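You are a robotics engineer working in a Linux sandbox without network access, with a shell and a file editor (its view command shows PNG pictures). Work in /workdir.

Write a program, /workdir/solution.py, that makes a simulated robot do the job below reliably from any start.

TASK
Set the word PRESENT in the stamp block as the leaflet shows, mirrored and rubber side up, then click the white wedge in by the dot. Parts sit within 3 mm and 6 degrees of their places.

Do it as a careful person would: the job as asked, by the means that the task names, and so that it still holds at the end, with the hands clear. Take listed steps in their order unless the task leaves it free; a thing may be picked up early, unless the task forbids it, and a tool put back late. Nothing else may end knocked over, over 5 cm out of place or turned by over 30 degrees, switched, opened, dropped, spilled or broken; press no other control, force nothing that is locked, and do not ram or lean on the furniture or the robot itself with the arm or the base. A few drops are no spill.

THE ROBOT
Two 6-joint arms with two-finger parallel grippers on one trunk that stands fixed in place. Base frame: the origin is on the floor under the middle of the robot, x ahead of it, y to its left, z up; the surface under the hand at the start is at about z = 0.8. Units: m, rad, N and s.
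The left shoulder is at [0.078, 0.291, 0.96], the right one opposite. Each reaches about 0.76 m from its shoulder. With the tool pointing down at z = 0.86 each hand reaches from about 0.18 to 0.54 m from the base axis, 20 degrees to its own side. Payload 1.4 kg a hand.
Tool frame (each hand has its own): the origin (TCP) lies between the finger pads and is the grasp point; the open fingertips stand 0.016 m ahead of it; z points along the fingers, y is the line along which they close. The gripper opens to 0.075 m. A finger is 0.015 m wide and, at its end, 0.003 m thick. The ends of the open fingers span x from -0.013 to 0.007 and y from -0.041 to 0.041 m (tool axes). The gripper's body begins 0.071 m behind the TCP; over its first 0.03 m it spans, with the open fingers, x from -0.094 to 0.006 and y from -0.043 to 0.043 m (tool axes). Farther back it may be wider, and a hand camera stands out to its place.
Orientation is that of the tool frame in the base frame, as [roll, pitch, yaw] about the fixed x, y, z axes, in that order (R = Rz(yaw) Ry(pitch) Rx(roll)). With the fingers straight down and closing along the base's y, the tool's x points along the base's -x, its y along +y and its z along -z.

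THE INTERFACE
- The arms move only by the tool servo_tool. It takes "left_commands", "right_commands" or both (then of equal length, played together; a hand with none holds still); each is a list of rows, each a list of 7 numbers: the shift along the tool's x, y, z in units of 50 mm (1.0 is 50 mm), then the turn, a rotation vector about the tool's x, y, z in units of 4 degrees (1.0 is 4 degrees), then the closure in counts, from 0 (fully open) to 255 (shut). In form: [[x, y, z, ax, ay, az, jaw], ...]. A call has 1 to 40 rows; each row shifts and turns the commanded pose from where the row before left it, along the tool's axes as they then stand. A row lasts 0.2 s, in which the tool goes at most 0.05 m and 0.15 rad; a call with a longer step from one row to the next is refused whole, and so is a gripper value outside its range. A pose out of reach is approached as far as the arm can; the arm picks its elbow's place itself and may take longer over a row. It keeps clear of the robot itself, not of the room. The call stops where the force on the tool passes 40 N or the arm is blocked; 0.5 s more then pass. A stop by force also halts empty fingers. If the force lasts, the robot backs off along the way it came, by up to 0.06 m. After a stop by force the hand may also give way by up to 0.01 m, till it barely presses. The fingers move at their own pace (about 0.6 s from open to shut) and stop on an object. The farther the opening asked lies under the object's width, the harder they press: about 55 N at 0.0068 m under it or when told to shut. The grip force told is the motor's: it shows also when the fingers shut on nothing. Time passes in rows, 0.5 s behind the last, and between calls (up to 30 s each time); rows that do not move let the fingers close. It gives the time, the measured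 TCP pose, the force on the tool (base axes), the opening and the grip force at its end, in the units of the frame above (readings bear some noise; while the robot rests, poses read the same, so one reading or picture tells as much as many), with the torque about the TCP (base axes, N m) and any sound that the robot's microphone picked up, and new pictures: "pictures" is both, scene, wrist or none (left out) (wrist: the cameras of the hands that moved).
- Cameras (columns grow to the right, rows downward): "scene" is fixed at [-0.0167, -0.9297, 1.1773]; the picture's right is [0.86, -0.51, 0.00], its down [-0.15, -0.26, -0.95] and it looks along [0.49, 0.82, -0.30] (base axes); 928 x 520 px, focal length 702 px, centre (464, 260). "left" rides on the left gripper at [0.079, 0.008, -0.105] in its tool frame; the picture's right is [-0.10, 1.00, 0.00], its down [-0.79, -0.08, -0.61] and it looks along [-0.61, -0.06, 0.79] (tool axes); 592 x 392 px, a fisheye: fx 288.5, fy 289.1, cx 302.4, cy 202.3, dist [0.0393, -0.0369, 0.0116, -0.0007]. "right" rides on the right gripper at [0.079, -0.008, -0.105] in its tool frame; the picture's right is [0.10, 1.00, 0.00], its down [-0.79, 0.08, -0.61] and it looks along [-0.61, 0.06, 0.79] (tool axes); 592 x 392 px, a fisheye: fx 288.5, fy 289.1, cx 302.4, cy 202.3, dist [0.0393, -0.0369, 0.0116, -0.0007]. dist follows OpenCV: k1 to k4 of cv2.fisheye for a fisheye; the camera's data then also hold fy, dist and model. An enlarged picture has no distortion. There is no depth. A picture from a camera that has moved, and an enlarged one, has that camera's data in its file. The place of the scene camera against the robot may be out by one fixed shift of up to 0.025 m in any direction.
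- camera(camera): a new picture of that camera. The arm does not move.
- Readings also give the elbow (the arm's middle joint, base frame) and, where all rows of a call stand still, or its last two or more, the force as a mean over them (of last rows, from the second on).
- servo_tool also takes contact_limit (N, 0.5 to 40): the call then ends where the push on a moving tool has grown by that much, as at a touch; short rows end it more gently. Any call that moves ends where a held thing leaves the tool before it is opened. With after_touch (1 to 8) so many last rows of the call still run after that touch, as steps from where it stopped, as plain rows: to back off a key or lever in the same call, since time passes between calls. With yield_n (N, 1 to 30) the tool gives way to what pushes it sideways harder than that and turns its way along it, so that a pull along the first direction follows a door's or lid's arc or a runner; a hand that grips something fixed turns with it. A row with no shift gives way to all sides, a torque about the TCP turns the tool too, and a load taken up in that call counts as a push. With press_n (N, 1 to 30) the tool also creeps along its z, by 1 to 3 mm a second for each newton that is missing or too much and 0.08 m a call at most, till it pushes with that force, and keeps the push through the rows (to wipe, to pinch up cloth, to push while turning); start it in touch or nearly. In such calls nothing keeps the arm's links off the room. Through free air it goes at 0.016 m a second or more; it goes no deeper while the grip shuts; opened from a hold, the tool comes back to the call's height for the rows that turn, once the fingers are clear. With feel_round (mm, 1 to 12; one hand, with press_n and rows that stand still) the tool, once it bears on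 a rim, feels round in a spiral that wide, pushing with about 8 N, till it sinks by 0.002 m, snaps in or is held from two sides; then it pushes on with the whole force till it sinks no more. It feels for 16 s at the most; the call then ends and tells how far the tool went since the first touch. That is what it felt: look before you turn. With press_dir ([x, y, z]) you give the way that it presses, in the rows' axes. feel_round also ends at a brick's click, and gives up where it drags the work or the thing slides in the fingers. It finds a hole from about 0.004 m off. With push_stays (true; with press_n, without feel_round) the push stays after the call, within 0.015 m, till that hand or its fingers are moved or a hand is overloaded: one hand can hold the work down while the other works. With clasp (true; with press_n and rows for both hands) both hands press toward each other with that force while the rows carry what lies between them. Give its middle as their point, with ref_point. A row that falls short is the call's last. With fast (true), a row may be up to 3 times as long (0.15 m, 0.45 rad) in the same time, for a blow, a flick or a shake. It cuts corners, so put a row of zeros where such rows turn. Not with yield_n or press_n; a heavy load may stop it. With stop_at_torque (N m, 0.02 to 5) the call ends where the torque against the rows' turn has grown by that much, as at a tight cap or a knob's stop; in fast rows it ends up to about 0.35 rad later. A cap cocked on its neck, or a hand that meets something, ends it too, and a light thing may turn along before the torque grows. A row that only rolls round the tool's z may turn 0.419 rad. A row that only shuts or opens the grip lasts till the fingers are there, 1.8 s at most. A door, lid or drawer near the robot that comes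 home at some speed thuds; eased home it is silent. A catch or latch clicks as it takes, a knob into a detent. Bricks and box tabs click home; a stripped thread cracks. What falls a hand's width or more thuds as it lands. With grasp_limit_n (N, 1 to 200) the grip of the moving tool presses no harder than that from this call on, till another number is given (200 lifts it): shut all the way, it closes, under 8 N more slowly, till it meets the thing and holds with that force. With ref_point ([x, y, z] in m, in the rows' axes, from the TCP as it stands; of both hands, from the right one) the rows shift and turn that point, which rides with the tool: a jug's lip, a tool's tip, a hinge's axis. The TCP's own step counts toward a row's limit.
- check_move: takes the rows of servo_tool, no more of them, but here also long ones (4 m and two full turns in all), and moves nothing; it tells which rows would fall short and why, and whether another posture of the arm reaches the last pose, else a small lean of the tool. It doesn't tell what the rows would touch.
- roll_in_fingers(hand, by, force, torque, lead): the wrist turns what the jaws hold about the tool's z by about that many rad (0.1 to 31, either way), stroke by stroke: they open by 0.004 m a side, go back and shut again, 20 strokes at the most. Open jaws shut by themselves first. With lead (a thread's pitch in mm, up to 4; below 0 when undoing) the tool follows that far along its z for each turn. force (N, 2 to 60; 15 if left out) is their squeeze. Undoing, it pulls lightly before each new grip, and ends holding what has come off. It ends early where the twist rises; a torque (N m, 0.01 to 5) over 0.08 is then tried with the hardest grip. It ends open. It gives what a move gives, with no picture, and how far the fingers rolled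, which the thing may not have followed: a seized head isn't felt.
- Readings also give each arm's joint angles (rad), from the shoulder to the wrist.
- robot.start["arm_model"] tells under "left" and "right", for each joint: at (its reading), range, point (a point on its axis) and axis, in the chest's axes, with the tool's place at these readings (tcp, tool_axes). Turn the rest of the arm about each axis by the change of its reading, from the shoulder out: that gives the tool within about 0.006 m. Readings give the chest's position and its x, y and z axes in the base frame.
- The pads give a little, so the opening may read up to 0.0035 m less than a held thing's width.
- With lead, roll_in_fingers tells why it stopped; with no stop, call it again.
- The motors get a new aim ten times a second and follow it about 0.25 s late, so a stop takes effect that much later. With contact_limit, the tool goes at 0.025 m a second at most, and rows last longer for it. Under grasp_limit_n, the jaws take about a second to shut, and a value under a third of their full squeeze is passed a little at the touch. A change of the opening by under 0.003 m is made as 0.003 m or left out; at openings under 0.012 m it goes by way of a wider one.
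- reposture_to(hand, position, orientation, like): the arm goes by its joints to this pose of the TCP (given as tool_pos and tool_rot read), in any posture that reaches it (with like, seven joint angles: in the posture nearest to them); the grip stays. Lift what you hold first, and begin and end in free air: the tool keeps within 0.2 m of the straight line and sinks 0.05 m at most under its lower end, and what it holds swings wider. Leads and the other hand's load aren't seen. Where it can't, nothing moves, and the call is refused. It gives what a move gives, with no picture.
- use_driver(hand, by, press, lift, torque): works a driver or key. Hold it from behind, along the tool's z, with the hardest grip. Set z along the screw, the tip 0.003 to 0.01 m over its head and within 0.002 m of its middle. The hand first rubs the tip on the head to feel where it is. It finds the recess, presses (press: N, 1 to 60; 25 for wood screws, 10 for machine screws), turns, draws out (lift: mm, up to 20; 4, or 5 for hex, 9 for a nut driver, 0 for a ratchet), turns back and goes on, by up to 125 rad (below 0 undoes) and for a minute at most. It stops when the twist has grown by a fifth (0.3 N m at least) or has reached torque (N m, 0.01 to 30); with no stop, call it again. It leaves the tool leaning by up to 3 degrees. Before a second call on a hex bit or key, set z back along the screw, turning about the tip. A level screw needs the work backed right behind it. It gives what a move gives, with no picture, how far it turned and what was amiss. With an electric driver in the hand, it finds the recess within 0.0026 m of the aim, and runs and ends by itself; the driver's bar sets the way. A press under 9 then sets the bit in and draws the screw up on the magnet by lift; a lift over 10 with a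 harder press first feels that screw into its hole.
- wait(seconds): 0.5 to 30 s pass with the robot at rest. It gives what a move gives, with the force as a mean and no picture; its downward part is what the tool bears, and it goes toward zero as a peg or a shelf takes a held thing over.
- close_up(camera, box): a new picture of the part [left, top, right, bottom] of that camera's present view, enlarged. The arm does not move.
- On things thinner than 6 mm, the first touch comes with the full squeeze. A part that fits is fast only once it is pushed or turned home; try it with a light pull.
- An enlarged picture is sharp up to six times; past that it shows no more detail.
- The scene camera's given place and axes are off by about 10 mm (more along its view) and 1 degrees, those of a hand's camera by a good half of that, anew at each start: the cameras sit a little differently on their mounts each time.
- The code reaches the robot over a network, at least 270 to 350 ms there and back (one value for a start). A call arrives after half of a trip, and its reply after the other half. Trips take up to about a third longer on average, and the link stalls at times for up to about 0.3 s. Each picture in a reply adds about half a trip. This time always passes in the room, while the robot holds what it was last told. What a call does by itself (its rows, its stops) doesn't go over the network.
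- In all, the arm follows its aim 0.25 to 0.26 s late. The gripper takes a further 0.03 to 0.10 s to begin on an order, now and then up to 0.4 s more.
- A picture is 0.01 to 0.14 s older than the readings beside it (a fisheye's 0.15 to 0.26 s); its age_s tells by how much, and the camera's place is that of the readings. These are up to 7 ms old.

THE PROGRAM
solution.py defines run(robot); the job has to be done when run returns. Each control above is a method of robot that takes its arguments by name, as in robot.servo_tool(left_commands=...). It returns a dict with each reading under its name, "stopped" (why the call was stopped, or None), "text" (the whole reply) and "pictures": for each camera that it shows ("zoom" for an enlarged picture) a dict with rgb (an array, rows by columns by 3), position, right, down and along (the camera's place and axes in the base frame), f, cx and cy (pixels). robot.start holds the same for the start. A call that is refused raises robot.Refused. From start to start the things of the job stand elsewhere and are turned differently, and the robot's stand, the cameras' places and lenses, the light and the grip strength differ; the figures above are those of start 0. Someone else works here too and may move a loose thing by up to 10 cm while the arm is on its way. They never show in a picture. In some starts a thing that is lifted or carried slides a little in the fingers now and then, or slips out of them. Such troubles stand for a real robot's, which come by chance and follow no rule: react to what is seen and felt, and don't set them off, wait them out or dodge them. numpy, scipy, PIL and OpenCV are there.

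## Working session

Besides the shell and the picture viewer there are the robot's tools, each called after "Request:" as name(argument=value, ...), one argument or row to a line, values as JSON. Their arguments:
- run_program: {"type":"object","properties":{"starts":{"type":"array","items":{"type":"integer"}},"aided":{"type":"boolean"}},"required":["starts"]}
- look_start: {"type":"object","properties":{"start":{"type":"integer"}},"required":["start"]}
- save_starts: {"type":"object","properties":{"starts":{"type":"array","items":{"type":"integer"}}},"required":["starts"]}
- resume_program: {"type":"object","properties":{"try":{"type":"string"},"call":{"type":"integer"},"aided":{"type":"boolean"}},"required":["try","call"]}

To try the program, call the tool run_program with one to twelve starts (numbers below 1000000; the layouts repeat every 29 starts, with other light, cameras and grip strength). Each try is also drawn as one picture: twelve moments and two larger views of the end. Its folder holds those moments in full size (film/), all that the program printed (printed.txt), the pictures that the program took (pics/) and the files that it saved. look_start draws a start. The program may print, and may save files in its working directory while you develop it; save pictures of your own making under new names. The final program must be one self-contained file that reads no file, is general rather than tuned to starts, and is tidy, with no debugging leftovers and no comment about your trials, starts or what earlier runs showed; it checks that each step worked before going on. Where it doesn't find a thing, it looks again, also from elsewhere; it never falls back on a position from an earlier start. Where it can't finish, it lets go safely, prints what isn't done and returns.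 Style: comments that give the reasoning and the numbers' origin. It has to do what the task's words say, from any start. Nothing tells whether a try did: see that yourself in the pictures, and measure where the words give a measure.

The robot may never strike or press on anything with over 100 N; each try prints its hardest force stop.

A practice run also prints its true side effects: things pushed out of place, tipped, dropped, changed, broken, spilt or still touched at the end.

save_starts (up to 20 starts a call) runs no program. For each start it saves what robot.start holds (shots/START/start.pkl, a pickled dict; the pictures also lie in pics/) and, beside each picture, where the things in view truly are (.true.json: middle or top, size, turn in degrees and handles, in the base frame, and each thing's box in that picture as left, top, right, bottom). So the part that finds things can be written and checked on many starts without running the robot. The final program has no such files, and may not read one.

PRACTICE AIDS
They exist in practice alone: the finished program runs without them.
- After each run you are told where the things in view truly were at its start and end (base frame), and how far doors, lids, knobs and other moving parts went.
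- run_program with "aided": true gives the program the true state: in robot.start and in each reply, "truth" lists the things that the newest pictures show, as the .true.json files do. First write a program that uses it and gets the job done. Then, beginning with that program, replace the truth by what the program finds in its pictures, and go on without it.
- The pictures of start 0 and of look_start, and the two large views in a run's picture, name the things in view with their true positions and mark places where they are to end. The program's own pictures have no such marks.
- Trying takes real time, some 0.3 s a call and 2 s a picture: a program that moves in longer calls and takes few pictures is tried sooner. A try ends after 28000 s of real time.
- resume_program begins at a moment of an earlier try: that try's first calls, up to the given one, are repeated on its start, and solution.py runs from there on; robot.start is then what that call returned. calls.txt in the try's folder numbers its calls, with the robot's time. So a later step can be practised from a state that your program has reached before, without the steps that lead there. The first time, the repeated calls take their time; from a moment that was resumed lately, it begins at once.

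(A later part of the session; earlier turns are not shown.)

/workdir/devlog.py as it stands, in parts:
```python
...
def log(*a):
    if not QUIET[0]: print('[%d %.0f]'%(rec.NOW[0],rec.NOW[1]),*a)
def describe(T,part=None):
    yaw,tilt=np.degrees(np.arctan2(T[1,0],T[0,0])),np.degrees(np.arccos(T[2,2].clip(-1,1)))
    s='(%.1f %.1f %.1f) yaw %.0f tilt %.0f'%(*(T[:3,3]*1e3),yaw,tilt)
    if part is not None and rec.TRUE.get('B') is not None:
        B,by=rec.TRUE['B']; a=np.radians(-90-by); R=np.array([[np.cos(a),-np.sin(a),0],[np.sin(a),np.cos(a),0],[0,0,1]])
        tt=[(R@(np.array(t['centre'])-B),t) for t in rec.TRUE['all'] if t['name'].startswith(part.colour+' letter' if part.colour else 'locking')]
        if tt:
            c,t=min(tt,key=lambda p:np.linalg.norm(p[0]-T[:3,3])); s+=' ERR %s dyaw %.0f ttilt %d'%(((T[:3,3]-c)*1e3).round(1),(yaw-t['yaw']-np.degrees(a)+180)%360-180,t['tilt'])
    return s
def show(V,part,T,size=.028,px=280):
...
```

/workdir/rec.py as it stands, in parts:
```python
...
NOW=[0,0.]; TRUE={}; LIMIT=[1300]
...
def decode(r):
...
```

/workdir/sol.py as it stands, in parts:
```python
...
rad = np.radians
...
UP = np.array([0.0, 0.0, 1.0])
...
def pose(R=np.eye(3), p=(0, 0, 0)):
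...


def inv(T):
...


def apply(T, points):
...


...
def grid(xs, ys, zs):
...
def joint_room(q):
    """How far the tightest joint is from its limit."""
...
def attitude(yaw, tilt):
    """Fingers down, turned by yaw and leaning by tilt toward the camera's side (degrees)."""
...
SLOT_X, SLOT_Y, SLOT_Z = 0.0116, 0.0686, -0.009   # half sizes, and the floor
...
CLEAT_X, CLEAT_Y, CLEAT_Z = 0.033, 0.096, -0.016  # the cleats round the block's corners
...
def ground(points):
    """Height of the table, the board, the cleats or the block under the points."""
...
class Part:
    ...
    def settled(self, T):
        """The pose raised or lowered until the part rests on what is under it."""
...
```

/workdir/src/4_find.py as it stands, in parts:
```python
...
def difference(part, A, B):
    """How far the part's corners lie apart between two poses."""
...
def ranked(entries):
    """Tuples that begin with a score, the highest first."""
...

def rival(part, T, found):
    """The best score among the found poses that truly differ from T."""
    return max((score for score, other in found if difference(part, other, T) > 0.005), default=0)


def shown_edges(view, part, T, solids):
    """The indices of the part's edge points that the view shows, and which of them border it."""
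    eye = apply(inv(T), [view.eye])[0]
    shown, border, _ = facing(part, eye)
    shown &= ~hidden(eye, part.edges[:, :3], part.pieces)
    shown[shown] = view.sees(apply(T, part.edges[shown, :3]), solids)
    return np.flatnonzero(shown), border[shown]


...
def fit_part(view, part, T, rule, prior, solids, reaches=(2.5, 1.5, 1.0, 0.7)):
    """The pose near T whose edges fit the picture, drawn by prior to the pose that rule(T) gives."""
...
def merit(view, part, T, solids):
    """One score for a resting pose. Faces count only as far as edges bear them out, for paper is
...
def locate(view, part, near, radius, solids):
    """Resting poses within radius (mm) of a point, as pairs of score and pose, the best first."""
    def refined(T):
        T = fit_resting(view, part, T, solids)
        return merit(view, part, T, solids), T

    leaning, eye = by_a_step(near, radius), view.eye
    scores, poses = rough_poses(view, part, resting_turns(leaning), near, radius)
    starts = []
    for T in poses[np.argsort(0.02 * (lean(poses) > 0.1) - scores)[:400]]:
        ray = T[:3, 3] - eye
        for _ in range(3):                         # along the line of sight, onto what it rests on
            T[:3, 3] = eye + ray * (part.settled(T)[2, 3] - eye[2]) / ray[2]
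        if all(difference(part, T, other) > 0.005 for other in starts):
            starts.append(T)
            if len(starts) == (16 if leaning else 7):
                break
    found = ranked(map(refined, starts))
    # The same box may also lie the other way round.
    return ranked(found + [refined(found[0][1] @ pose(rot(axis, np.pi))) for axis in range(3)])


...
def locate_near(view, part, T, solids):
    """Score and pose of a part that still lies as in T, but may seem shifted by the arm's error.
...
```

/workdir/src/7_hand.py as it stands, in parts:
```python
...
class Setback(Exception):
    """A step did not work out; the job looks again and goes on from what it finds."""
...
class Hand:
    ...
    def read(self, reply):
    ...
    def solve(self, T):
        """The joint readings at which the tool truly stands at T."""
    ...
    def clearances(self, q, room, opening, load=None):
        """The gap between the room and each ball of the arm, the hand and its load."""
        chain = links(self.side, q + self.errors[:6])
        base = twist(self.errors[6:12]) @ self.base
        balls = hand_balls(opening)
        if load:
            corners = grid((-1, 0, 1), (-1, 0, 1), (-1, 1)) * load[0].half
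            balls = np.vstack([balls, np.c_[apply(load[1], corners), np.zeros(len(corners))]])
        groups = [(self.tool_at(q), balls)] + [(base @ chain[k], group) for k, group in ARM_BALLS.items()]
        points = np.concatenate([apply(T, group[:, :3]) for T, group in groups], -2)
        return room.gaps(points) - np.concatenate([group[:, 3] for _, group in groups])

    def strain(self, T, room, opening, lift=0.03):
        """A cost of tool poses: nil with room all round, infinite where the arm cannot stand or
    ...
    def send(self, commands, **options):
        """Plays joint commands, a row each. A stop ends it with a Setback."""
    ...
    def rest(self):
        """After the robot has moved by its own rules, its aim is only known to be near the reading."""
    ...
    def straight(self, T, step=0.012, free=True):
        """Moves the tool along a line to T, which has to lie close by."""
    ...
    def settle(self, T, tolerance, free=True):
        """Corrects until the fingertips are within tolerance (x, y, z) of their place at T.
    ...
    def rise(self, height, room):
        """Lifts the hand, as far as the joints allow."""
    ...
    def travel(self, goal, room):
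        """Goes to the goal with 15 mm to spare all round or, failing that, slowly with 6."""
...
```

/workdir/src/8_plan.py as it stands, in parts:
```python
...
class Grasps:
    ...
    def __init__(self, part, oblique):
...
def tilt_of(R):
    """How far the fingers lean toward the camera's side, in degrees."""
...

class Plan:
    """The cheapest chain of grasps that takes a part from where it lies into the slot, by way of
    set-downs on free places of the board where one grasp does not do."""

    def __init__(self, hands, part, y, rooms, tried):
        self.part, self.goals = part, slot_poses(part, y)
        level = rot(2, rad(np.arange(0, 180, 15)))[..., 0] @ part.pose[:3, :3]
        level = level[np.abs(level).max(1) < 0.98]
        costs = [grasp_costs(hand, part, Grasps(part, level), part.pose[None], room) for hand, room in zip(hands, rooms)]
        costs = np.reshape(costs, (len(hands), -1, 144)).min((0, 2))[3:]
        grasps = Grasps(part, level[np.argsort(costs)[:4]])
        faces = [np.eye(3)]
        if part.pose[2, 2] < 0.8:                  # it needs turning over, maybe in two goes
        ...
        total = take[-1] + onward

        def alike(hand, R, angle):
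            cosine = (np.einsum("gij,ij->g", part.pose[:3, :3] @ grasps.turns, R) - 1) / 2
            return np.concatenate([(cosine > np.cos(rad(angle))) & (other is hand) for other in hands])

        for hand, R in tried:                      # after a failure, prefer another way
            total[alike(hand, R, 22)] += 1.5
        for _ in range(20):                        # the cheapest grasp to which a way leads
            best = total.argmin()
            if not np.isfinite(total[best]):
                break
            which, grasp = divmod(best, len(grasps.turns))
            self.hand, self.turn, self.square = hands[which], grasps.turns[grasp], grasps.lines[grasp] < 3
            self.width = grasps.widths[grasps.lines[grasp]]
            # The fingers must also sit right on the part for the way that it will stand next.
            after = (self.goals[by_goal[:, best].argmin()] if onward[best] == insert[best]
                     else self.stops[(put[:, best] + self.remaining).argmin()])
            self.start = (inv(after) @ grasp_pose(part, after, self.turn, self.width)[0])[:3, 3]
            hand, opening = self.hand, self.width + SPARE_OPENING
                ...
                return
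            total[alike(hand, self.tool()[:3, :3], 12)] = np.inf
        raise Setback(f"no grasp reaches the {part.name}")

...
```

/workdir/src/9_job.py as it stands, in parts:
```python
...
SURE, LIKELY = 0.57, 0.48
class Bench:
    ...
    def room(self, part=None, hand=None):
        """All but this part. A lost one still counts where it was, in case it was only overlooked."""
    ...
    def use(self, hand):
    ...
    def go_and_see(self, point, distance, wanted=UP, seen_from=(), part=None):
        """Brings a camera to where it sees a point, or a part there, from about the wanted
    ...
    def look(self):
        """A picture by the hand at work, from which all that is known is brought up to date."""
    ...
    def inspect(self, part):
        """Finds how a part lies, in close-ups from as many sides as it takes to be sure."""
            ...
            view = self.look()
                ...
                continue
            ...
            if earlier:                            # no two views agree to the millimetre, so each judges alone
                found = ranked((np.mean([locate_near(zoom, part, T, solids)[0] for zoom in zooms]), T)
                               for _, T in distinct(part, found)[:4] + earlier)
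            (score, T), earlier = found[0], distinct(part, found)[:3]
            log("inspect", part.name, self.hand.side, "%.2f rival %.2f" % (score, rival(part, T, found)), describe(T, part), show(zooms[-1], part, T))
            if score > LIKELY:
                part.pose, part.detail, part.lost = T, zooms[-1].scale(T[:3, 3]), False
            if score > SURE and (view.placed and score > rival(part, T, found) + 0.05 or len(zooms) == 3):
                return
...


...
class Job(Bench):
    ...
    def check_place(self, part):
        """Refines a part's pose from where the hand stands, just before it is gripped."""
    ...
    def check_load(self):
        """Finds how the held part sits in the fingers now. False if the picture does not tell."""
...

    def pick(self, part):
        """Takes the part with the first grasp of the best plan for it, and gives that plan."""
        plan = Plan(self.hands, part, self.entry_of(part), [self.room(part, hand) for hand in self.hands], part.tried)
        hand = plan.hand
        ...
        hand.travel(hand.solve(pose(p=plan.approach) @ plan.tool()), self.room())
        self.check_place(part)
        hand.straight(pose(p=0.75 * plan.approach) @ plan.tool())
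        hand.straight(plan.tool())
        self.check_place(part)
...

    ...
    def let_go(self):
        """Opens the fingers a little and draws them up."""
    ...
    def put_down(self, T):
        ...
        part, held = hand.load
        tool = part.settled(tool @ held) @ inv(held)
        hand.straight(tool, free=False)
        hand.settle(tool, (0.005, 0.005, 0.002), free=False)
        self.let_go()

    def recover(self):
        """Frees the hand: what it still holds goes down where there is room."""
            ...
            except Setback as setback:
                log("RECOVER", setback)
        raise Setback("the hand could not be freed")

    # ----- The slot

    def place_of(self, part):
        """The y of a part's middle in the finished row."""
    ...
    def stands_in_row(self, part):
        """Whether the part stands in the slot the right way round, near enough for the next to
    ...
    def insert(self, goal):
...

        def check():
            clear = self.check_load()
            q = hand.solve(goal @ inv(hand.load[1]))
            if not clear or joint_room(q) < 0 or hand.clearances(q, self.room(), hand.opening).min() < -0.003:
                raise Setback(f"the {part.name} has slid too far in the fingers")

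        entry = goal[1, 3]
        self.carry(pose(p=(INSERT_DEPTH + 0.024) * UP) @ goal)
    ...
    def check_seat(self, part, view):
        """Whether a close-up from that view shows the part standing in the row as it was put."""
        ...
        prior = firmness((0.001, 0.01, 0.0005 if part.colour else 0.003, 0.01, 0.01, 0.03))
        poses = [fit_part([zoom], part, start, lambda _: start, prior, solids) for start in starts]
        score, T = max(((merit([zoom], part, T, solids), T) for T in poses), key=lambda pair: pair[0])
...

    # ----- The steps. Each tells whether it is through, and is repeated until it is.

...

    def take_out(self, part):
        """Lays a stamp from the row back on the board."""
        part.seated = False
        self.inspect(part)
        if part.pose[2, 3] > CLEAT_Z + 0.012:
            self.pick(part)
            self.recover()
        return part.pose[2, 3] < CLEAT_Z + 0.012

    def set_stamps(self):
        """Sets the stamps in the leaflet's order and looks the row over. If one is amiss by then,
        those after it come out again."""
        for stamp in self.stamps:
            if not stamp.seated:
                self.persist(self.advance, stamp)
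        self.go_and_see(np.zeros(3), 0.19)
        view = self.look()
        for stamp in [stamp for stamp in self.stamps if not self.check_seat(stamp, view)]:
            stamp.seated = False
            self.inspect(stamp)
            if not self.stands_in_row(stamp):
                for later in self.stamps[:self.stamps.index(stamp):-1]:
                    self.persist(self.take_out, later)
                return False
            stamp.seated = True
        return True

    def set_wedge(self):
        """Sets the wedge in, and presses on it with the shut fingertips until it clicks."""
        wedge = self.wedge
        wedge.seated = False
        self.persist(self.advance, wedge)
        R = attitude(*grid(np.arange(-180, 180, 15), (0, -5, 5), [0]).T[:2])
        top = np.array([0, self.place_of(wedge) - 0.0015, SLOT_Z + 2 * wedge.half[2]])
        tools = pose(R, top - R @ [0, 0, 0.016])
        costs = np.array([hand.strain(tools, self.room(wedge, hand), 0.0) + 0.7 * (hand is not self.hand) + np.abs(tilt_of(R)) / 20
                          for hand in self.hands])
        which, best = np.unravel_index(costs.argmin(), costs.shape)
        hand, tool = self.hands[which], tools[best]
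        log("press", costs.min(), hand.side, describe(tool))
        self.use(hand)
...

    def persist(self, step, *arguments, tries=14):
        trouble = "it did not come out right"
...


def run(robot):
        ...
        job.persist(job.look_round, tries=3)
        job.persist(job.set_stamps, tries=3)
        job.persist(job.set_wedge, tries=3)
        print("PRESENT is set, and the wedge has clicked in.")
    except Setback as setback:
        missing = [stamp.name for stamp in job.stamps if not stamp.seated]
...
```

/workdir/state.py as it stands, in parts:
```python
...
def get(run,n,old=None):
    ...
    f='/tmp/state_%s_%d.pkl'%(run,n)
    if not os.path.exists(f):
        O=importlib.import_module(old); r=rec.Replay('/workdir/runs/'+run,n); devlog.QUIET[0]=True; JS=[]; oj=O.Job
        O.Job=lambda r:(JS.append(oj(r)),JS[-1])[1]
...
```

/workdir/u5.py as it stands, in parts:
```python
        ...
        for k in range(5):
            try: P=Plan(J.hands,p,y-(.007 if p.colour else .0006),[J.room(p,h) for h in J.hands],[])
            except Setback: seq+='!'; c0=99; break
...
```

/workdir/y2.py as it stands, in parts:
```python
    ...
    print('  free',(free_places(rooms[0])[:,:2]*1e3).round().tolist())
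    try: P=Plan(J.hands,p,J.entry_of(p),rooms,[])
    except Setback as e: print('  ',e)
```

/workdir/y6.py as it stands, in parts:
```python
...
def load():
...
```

```bash
cd /workdir && python3 - <<'E'
s=open('src/4_find.py').read()
old=s[s.index("def rival("):s.index("def shown_edges(")]
new='''def distinct(part, found):
    """Pairs of score and pose, the best first, without those that nearly repeat a better one."""
    kept = []
    for score, T in ranked(found):
        if all(difference(part, T, other) > 0.005 for _, other in kept):
            kept.append((score, T))
    return kept


'''
s=s.replace(old,new)
s=s.replace("    return ranked(found + [refined(","    return distinct(part, found + [refined(")
open('src/4_find.py','w').write(s)

s=open('src/9_job.py').read()
s=s.replace('''                found = ranked((np.mean([locate_near(zoom, part, T, solids)[0] for zoom in zooms]), T)
                               for _, T in distinct(part, found)[:4] + earlier)
            (score, T), earlier = found[0], distinct(part, found)[:3]
            log("inspect", part.name, self.hand.side, "%.2f rival %.2f" % (score, rival(part, T, found)), describe(T, part), show(zooms[-1], part, T))
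''','''                found = distinct(part, [(np.mean([locate_near(zoom, part, T, solids)[0] for zoom in zooms]), T)
                                        for _, T in found[:4] + earlier])
            (score, T), (rival, _), earlier = *found[:2], found[:3]
            log("inspect", part.name, self.hand.side, "%.2f rival %.2f" % (score, rival), describe(T, part), show(zooms[-1], part, T))
''')
s=s.replace("score > rival(part, T, found) + 0.05","score > rival + 0.05")
old=s[s.index("        poses = [fit_part([zoom], part, start"):s.index("    # ----- The steps.")]
new='''        poses = [fit_part(zoom, part, start, lambda _: start, prior, solids) for start in starts]
        score, T = ranked((merit(zoom, part, T, solids), T) for T in poses)[0]
        rival = max(other for other, A in locate(zoom, part, T[:3, 3], 10, solids) if difference(part, A, T) > 0.005)
        log("seat", part.name, "%.2f rival %.2f" % (score, rival), describe(T, part), show(zoom, part, T))
        part.pose = T
        # The slot hides the wedge's foot, and the little that shows suits other poses nearly as well.
        clear = score > max(SURE, rival) if part.colour else score > max(LIKELY, rival - 0.05)
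        return clear and self.stands_in_row(part)

'''
s=s.replace(old,new)
old=s[s.index("    def take_out(self, part):"):s.index("    def persist(")]
new='''    def take_out(self, part):
        """Lays a part from the row back on the board."""
        part.seated = False
        self.inspect(part)
        if ground(part.pose[:3, 3]) > CLEAT_Z:
            self.pick(part)
            self.recover()
        return ground(part.pose[:3, 3]) <= CLEAT_Z

    def set_row(self):
        """Sets the stamps in the leaflet's order, then the wedge, and looks the row over. If a
        part is amiss by then, those after it come out again."""
        for part in self.word:
            if not part.seated:
                self.persist(self.advance, part)
        self.go_and_see(np.zeros(3), 0.19)
        view = self.look()
        for part in [part for part in self.word if not self.check_seat(part, view)]:
            part.seated = False
            self.inspect(part)
            if not self.stands_in_row(part):
                for later in self.word[:self.word.index(part):-1]:
                    self.persist(self.take_out, later)
                return False
            part.seated = True
        return True

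    def lock(self):
        """Makes sure of the row, and presses on the wedge with the shut fingertips until it clicks."""
        self.persist(self.set_row, tries=3)
        wedge = self.wedge
        R = attitude(*grid(np.arange(-180, 180, 15), (0, -5, 5), [0]).T[:2])
        top = np.array([0, self.place_of(wedge) - 0.001, SLOT_Z + 2 * wedge.half[2]])
        tools = pose(R, top - R @ [0, 0, 0.016])
        costs = np.array([hand.strain(tools, self.room(wedge, hand), 0.0) + 0.7 * (hand is not self.hand)
                          + np.abs(tilt_of(R)) / 5 + 1.5 * repeats(wedge.tried, hand, R) for hand in self.hands])
        which, best = np.unravel_index(costs.argmin(), costs.shape)
        hand, tool = self.hands[which], tools[best]
        wedge.tried.append((hand, R[best]))
        log("press", costs.min(), hand.side, describe(tool))
        self.use(hand)
        hand.jaw = 0.0
        hand.travel(hand.solve(pose(p=0.025 * UP) @ tool), self.room())
        self.look()
        hand.straight(pose(p=0.008 * UP) @ tool)
        self.look()
        hand.settle(pose(p=0.008 * UP) @ tool, (0.002, 0.0015, 0.004))
        hand.clicked = False
        for force in (16, 23, 30):                 # push fits take 6 to 30 N
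            hand.send([hand.command] * 12, press_n=force)
            log("pressed", force, apply(hand.tool, [[0, 0, 0.016]])[0] * 1e3, hand.reply[hand.side + "_force"], hand.reply.get("heard"))
            if hand.clicked:
                break
        # The soft arm's aim now lies some 3 cm below the tool, so the first rise only ends the push.
        for _ in range(2):
            hand.rest()
            hand.rise(0.04, self.room())
        return hand.clicked

'''
s=s.replace(old,new)
s=s.replace('''        job.persist(job.set_stamps, tries=3)
        job.persist(job.set_wedge, tries=3)
''','''        job.persist(job.lock, tries=5)
''')
open('src/9_job.py','w').write(s)

s=open('src/8_plan.py').read()
old=s[s.index("        def alike(hand, R, angle):"):s.index("        for _ in range(20):")]
new='''        turns = part.pose[:3, :3] @ grasps.turns
        total += 1.5 * np.concatenate([repeats(part.tried, hand, turns) for hand in hands])
'''
s=s.replace(old,new)
s=s.replace("            total[alike(hand, self.tool()[:3, :3], 12)] = np.inf","            total[np.concatenate([repeats([(hand, turns[grasp])], other, turns, 12) for other in hands]) > 0] = np.inf")
s=s.replace("    def __init__(self, hands, part, y, rooms, tried):","    def __init__(self, hands, part, y, rooms):")
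s=s.replace('''class Plan:''','''def repeats(tried, hand, turns, angle=22):
    """How many of the failed tries each of these orientations of a hand would about repeat."""
    cosines = [(np.einsum("gij,ij->g", turns, R) - 1) / 2 for other, R in tried if other is hand]
    return sum((cosine > np.cos(rad(angle)) for cosine in cosines), np.zeros(len(turns)))


class Plan:''')
open('src/8_plan.py','w').write(s)
s=open('src/9_job.py').read()
s=s.replace("[self.room(part, hand) for hand in self.hands], part.tried)","[self.room(part, hand) for hand in self.hands])")
open('src/9_job.py','w').write(s)
E
sed -i 's/,rooms,\[\])/,rooms)/' y2.py; sed -i 's/for h in J.hands\],\[\])/for h in J.hands])/' u5.py; sed -i 's/\[V\]/V/g' y8.py z5.py; python3 build.py; sed -n '/def seat/,/^    def insert/p;/def stands_in_row/,/def seat/p' src/9_job.py | head -5; python3 y8.py i; python3 y2.py | grep plan
```

```text
    def stands_in_row(self, part):
        """Whether the part stands in the slot the right way round, near enough for the next to
        push it home. The wedge need not be down yet."""
        x, y, z = part.pose[:3, 3]
        upright = min(difference(part, part.pose, pose(goal[:3, :3], part.pose[:3, 3])) for goal in slot_poses(part, 0))
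false [0.26 0.3  0.31 0.33 0.33 0.33 0.35 0.35 0.35 0.36 0.36 0.36 0.36 0.36 0.36 0.37 0.37 0.37 0.37 0.38 0.38 0.38 0.38 0.39 0.39 0.4  0.4  0.4  0.41 0.41 0.42 0.42 0.43 0.43]
true [0.59 0.6  0.61 0.62 0.62 0.62 0.63 0.63 0.63 0.63 0.64 0.64 0.64 0.64 0.64 0.64 0.64 0.65 0.65 0.65 0.65 0.66 0.67 0.67 0.67 0.68 0.68 0.68 0.68 0.68 0.68 0.69 0.69 0.69 0.69 0.69 0.7  0.7  0.71
 0.71 0.71 0.72 0.72 0.72 0.72 0.73 0.73 0.73 0.73 0.74 0.74 0.74 0.74 0.74 0.75 0.75 0.75 0.75 0.75 0.76 0.76 0.76 0.77 0.77 0.78 0.79 0.79 0.8 ]
margins [0.   0.01 0.02 0.03 0.03 0.03 0.04 0.04 0.04 0.04 0.04 0.05 0.05 0.05 0.05 0.06 0.06 0.06 0.06 0.06 0.07 0.07 0.07 0.07 0.08 0.08 0.09 0.1  0.1  0.1  0.11 0.11 0.12 0.12 0.12 0.12 0.12 0.13 0.13
 0.13 0.13 0.13 0.14 0.15 0.15 0.15 0.16 0.16 0.17 0.17 0.17 0.17 0.17 0.17 0.17 0.18 0.18 0.2  0.2  0.2  0.2  0.21 0.21 0.21 0.22 0.23 0.24 0.27]
bad ['36 0.53 0.05', '41 0.59 0.01', '66 0.68 0.06']
low ['8 0.59 0.06', '87 0.60 0.10', '45 0.61 0.17', '67 0.62 0.01', '96 0.62 0.05', '28 0.62 0.03']
[0 0] plan wedge 3.77 right [ 0. -1.  0.] tilt 20 [ 0.003 -0.01  30.   ]
[0 0] plan wedge 4.54 left [ 0. -1.  0.] tilt 35 [ 0.174  0.084 30.   ]
[0 0] plan wedge 0.37 right [ 0. -1.  0.] tilt 28 [ 0.027 -0.125 30.   ]
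[0 0] plan wedge 4.86 right [ 0.  0. -1.] tilt 12 [ 0.021 -0.206 30.   ]
[0 0] plan wedge 3.16 left [ 0. -1.  0.] tilt 50 [-0.02  -0.024 30.   ]
[0 0] plan wedge 3.55 left [ 0. -1.  0.] tilt 50 [ 0.009  0.024 30.   ]
```

```bash
cd /workdir && python3 - <<'E'
s=open('src/9_job.py').read()
s=s.replace("score > rival + 0.05 or len","score > rival + 0.08 or len")
s=s.replace("        hand.clicked = False\n","")
s=s.replace("            hand.rise(0.04, self.room())\n        return hand.clicked\n","            hand.rise(0.04, self.room())\n        return any(hand.clicked for hand in self.hands)\n")
s=s.replace('''    def pick(self, part):''','''    def check_room(self, tool, part=None):
        """Makes sure that the hand still fits at a pose: things may have been moved meanwhile."""
        hand = self.hand
        q = hand.solve(tool)
        opening = hand.opening if hand.load else hand.jaw
        if joint_room(q) < -0.02 or hand.clearances(q, self.room(part), opening).min() < -0.004:
            raise Setback("the hand no longer fits where it was to go")

    def pick(self, part):''')
s=s.replace('''        self.check_place(part)
        hand.straight(pose(p=0.75''','''        self.check_place(part)
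        self.check_room(plan.tool(), part)
        hand.straight(pose(p=0.75''')
s=s.replace('''        tool = part.settled(tool @ held) @ inv(held)
        hand.straight''','''        tool = part.settled(tool @ held) @ inv(held)
        self.check_room(tool)
        hand.straight''')
old=s[s.index("        def check():"):s.index("        entry = goal[1, 3]")]
new='''        def check():
            if not self.check_load():
                raise Setback(f"the {part.name} cannot be made out in the fingers")
            self.check_room(goal @ inv(hand.load[1]))

'''
s=s.replace(old,new)
s=s.replace('''        self.go_and_see(np.zeros(3), 0.19)
        view = self.look()
        for part in [part for part in self.word if not self.check_seat(part, view)]:
''','''        for part in self.look_over():
''')
s=s.replace('''    # ----- The steps.''','''    def look_over(self):
        """The parts of the word that a look at the whole row does not show in their places."""
        self.go_and_see(np.zeros(3), 0.19)
        view = self.look()
        return [part for part in self.word if not self.check_seat(part, view)]

    # ----- The steps.''')
s=s.replace('''        print("PRESENT is set, and the wedge has clicked in.")
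''','''        doubtful = [part.name for part in job.look_over()]
        print("PRESENT is set, and the wedge has clicked in.", *(f"The last look is unclear on the {name}." for name in doubtful))
''')
s=s.replace('''                log("RECOVER", setback)
        raise Setback("the hand could not be freed")
''','''                log("RECOVER", setback)
        if hand.load:                              # no better place can be reached: straight down
            part, held = hand.load
            hand.straight(part.settled(hand.tool @ held) @ inv(held), free=False)
        self.let_go()
''')
open('src/9_job.py','w').write(s)
s=open('src/7_hand.py').read()
s=s.replace('''        if load:
            corners = grid((-1, 0, 1)''','''        if load:
            corners = grid((-1, 0, 1)''')
open('src/7_hand.py','w').write(s)

s=open('devlog.py').read()
s=s.replace('''    if not QUIET[0]: print('[%d %.0f]'%(rec.NOW[0],rec.NOW[1]),*a)
''','''    if not QUIET[0]: print('[%d %.0f]'%(rec.NOW[0],rec.NOW[1]),*a)
    if S and a[0] in('SETBACK','RECOVER','inspect','destination','press','check','load'):
        import sys,pickle; J=sys._getframe(1).f_locals['self']
        hs=[{k:v for k,v in vars(h).items() if k not in('robot','load','reply')} for h in J.hands]
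        d=dict(hands=hs,load=[h.load and (J.parts.index(h.load[0]),h.load[1]) for h in J.hands],cur=J.hands.index(J.hand),leaflet=J.leaflet,
               parts=[{k:getattr(p,k) for k in('pose','lost','detail','seated')} for p in J.parts],true=dict(rec.TRUE),n=rec.NOW[0],kind=a[0])
        os.makedirs(DIR[0],exist_ok=True)
        with open(DIR[0]+'/states.pkl','ab') as f: pickle.dump(d,f)
''')
open('devlog.py','w').write(s)
s=open('state.py').read()
s=s.replace("    if not os.path.exists(f):\n","""    g='/workdir/runs/%s/dbg/states.pkl'%run
    if not os.path.exists(f) and os.path.exists(g):
        g=open(g,'rb'); best=None
        while True:
            try: d=pickle.load(g)
            except EOFError: break
            if d['n']<=n: best=d
        best['start']=rec.decode(pickle.load(open('/workdir/runs/%s/rec.pkl'%run,'rb'))[2]); pickle.dump(best,open(f,'wb'))
    if not os.path.exists(f):
""")
open('state.py','w').write(s)
E
sed -n '/def check_room/,/def pick/p' src/9_job.py
```

```text
    def check_room(self, tool, part=None):
        """Makes sure that the hand still fits at a pose: things may have been moved meanwhile."""
        hand = self.hand
        q = hand.solve(tool)
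        opening = hand.opening if hand.load else hand.jaw
        if joint_room(q) < -0.02 or hand.clearances(q, self.room(part), opening).min() < -0.004:
            raise Setback("the hand no longer fits where it was to go")

    def pick(self, part):
```

```bash
cd /workdir && ls && wc -l src/*.py
```

```text
__pycache__
build.py
cases.py
collect.py
core.py
data.py
dev.py
devlog.py
fits.pkl
getpic.py
gp.py
k2.py
kin.py
lg.sh
m1.png
m2.png
m3.png
mem.txt
mont.py
mounts.pkl
np_009_start4.pkl
np_009_start9.pkl
pics
places_009_start4.pkl
places_009_start9.pkl
plot.py
r4.txt
r9.txt
rec.py
replay.py
runs
shots
sol.py
sol_009.py
sol_010.py
sol_011.py
solution.py
src
start0
state.py
t1.py
t10.py
t11.py
t2.py
t3.py
t4.py
t5.py
t6.py
t6b.py
t6b.txt
t7.py
t8.py
t9.py
tab.py
tops.pkl
u1.py
u2.py
u3.py
u4.py
u5.py
u6.py
u7.py
u8.py
u9.py
v1.py
v2.py
v3.py
v4.py
vis.py
w1.py
w10.py
w2.py
w3.py
w4.py
w5.py
w6.py
w7.py
w8.py
w9.py
wedge_ref.pkl
wedge_refh.pkl
x1.py
x2.py
x3.py
x4.py
x5.py
x6.py
x7.py
x8.py
x9.py
y1.py
y10.py
y11.py
y2.py
y3.py
y4.py
y5.py
y6.py
y7.py
y8.py
y9.py
z1.py
z2.py
z3.py
z4.py
z5.py
z6.py
   114 src/0_head.py
    75 src/1_arm.py
   160 src/2_things.py
   150 src/3_view.py
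   284 src/4_find.py
   170 src/5_scene.py
    73 src/6_room.py
   288 src/7_hand.py
   200 src/8_plan.py
   599 src/9_job.py
  2113 total
```

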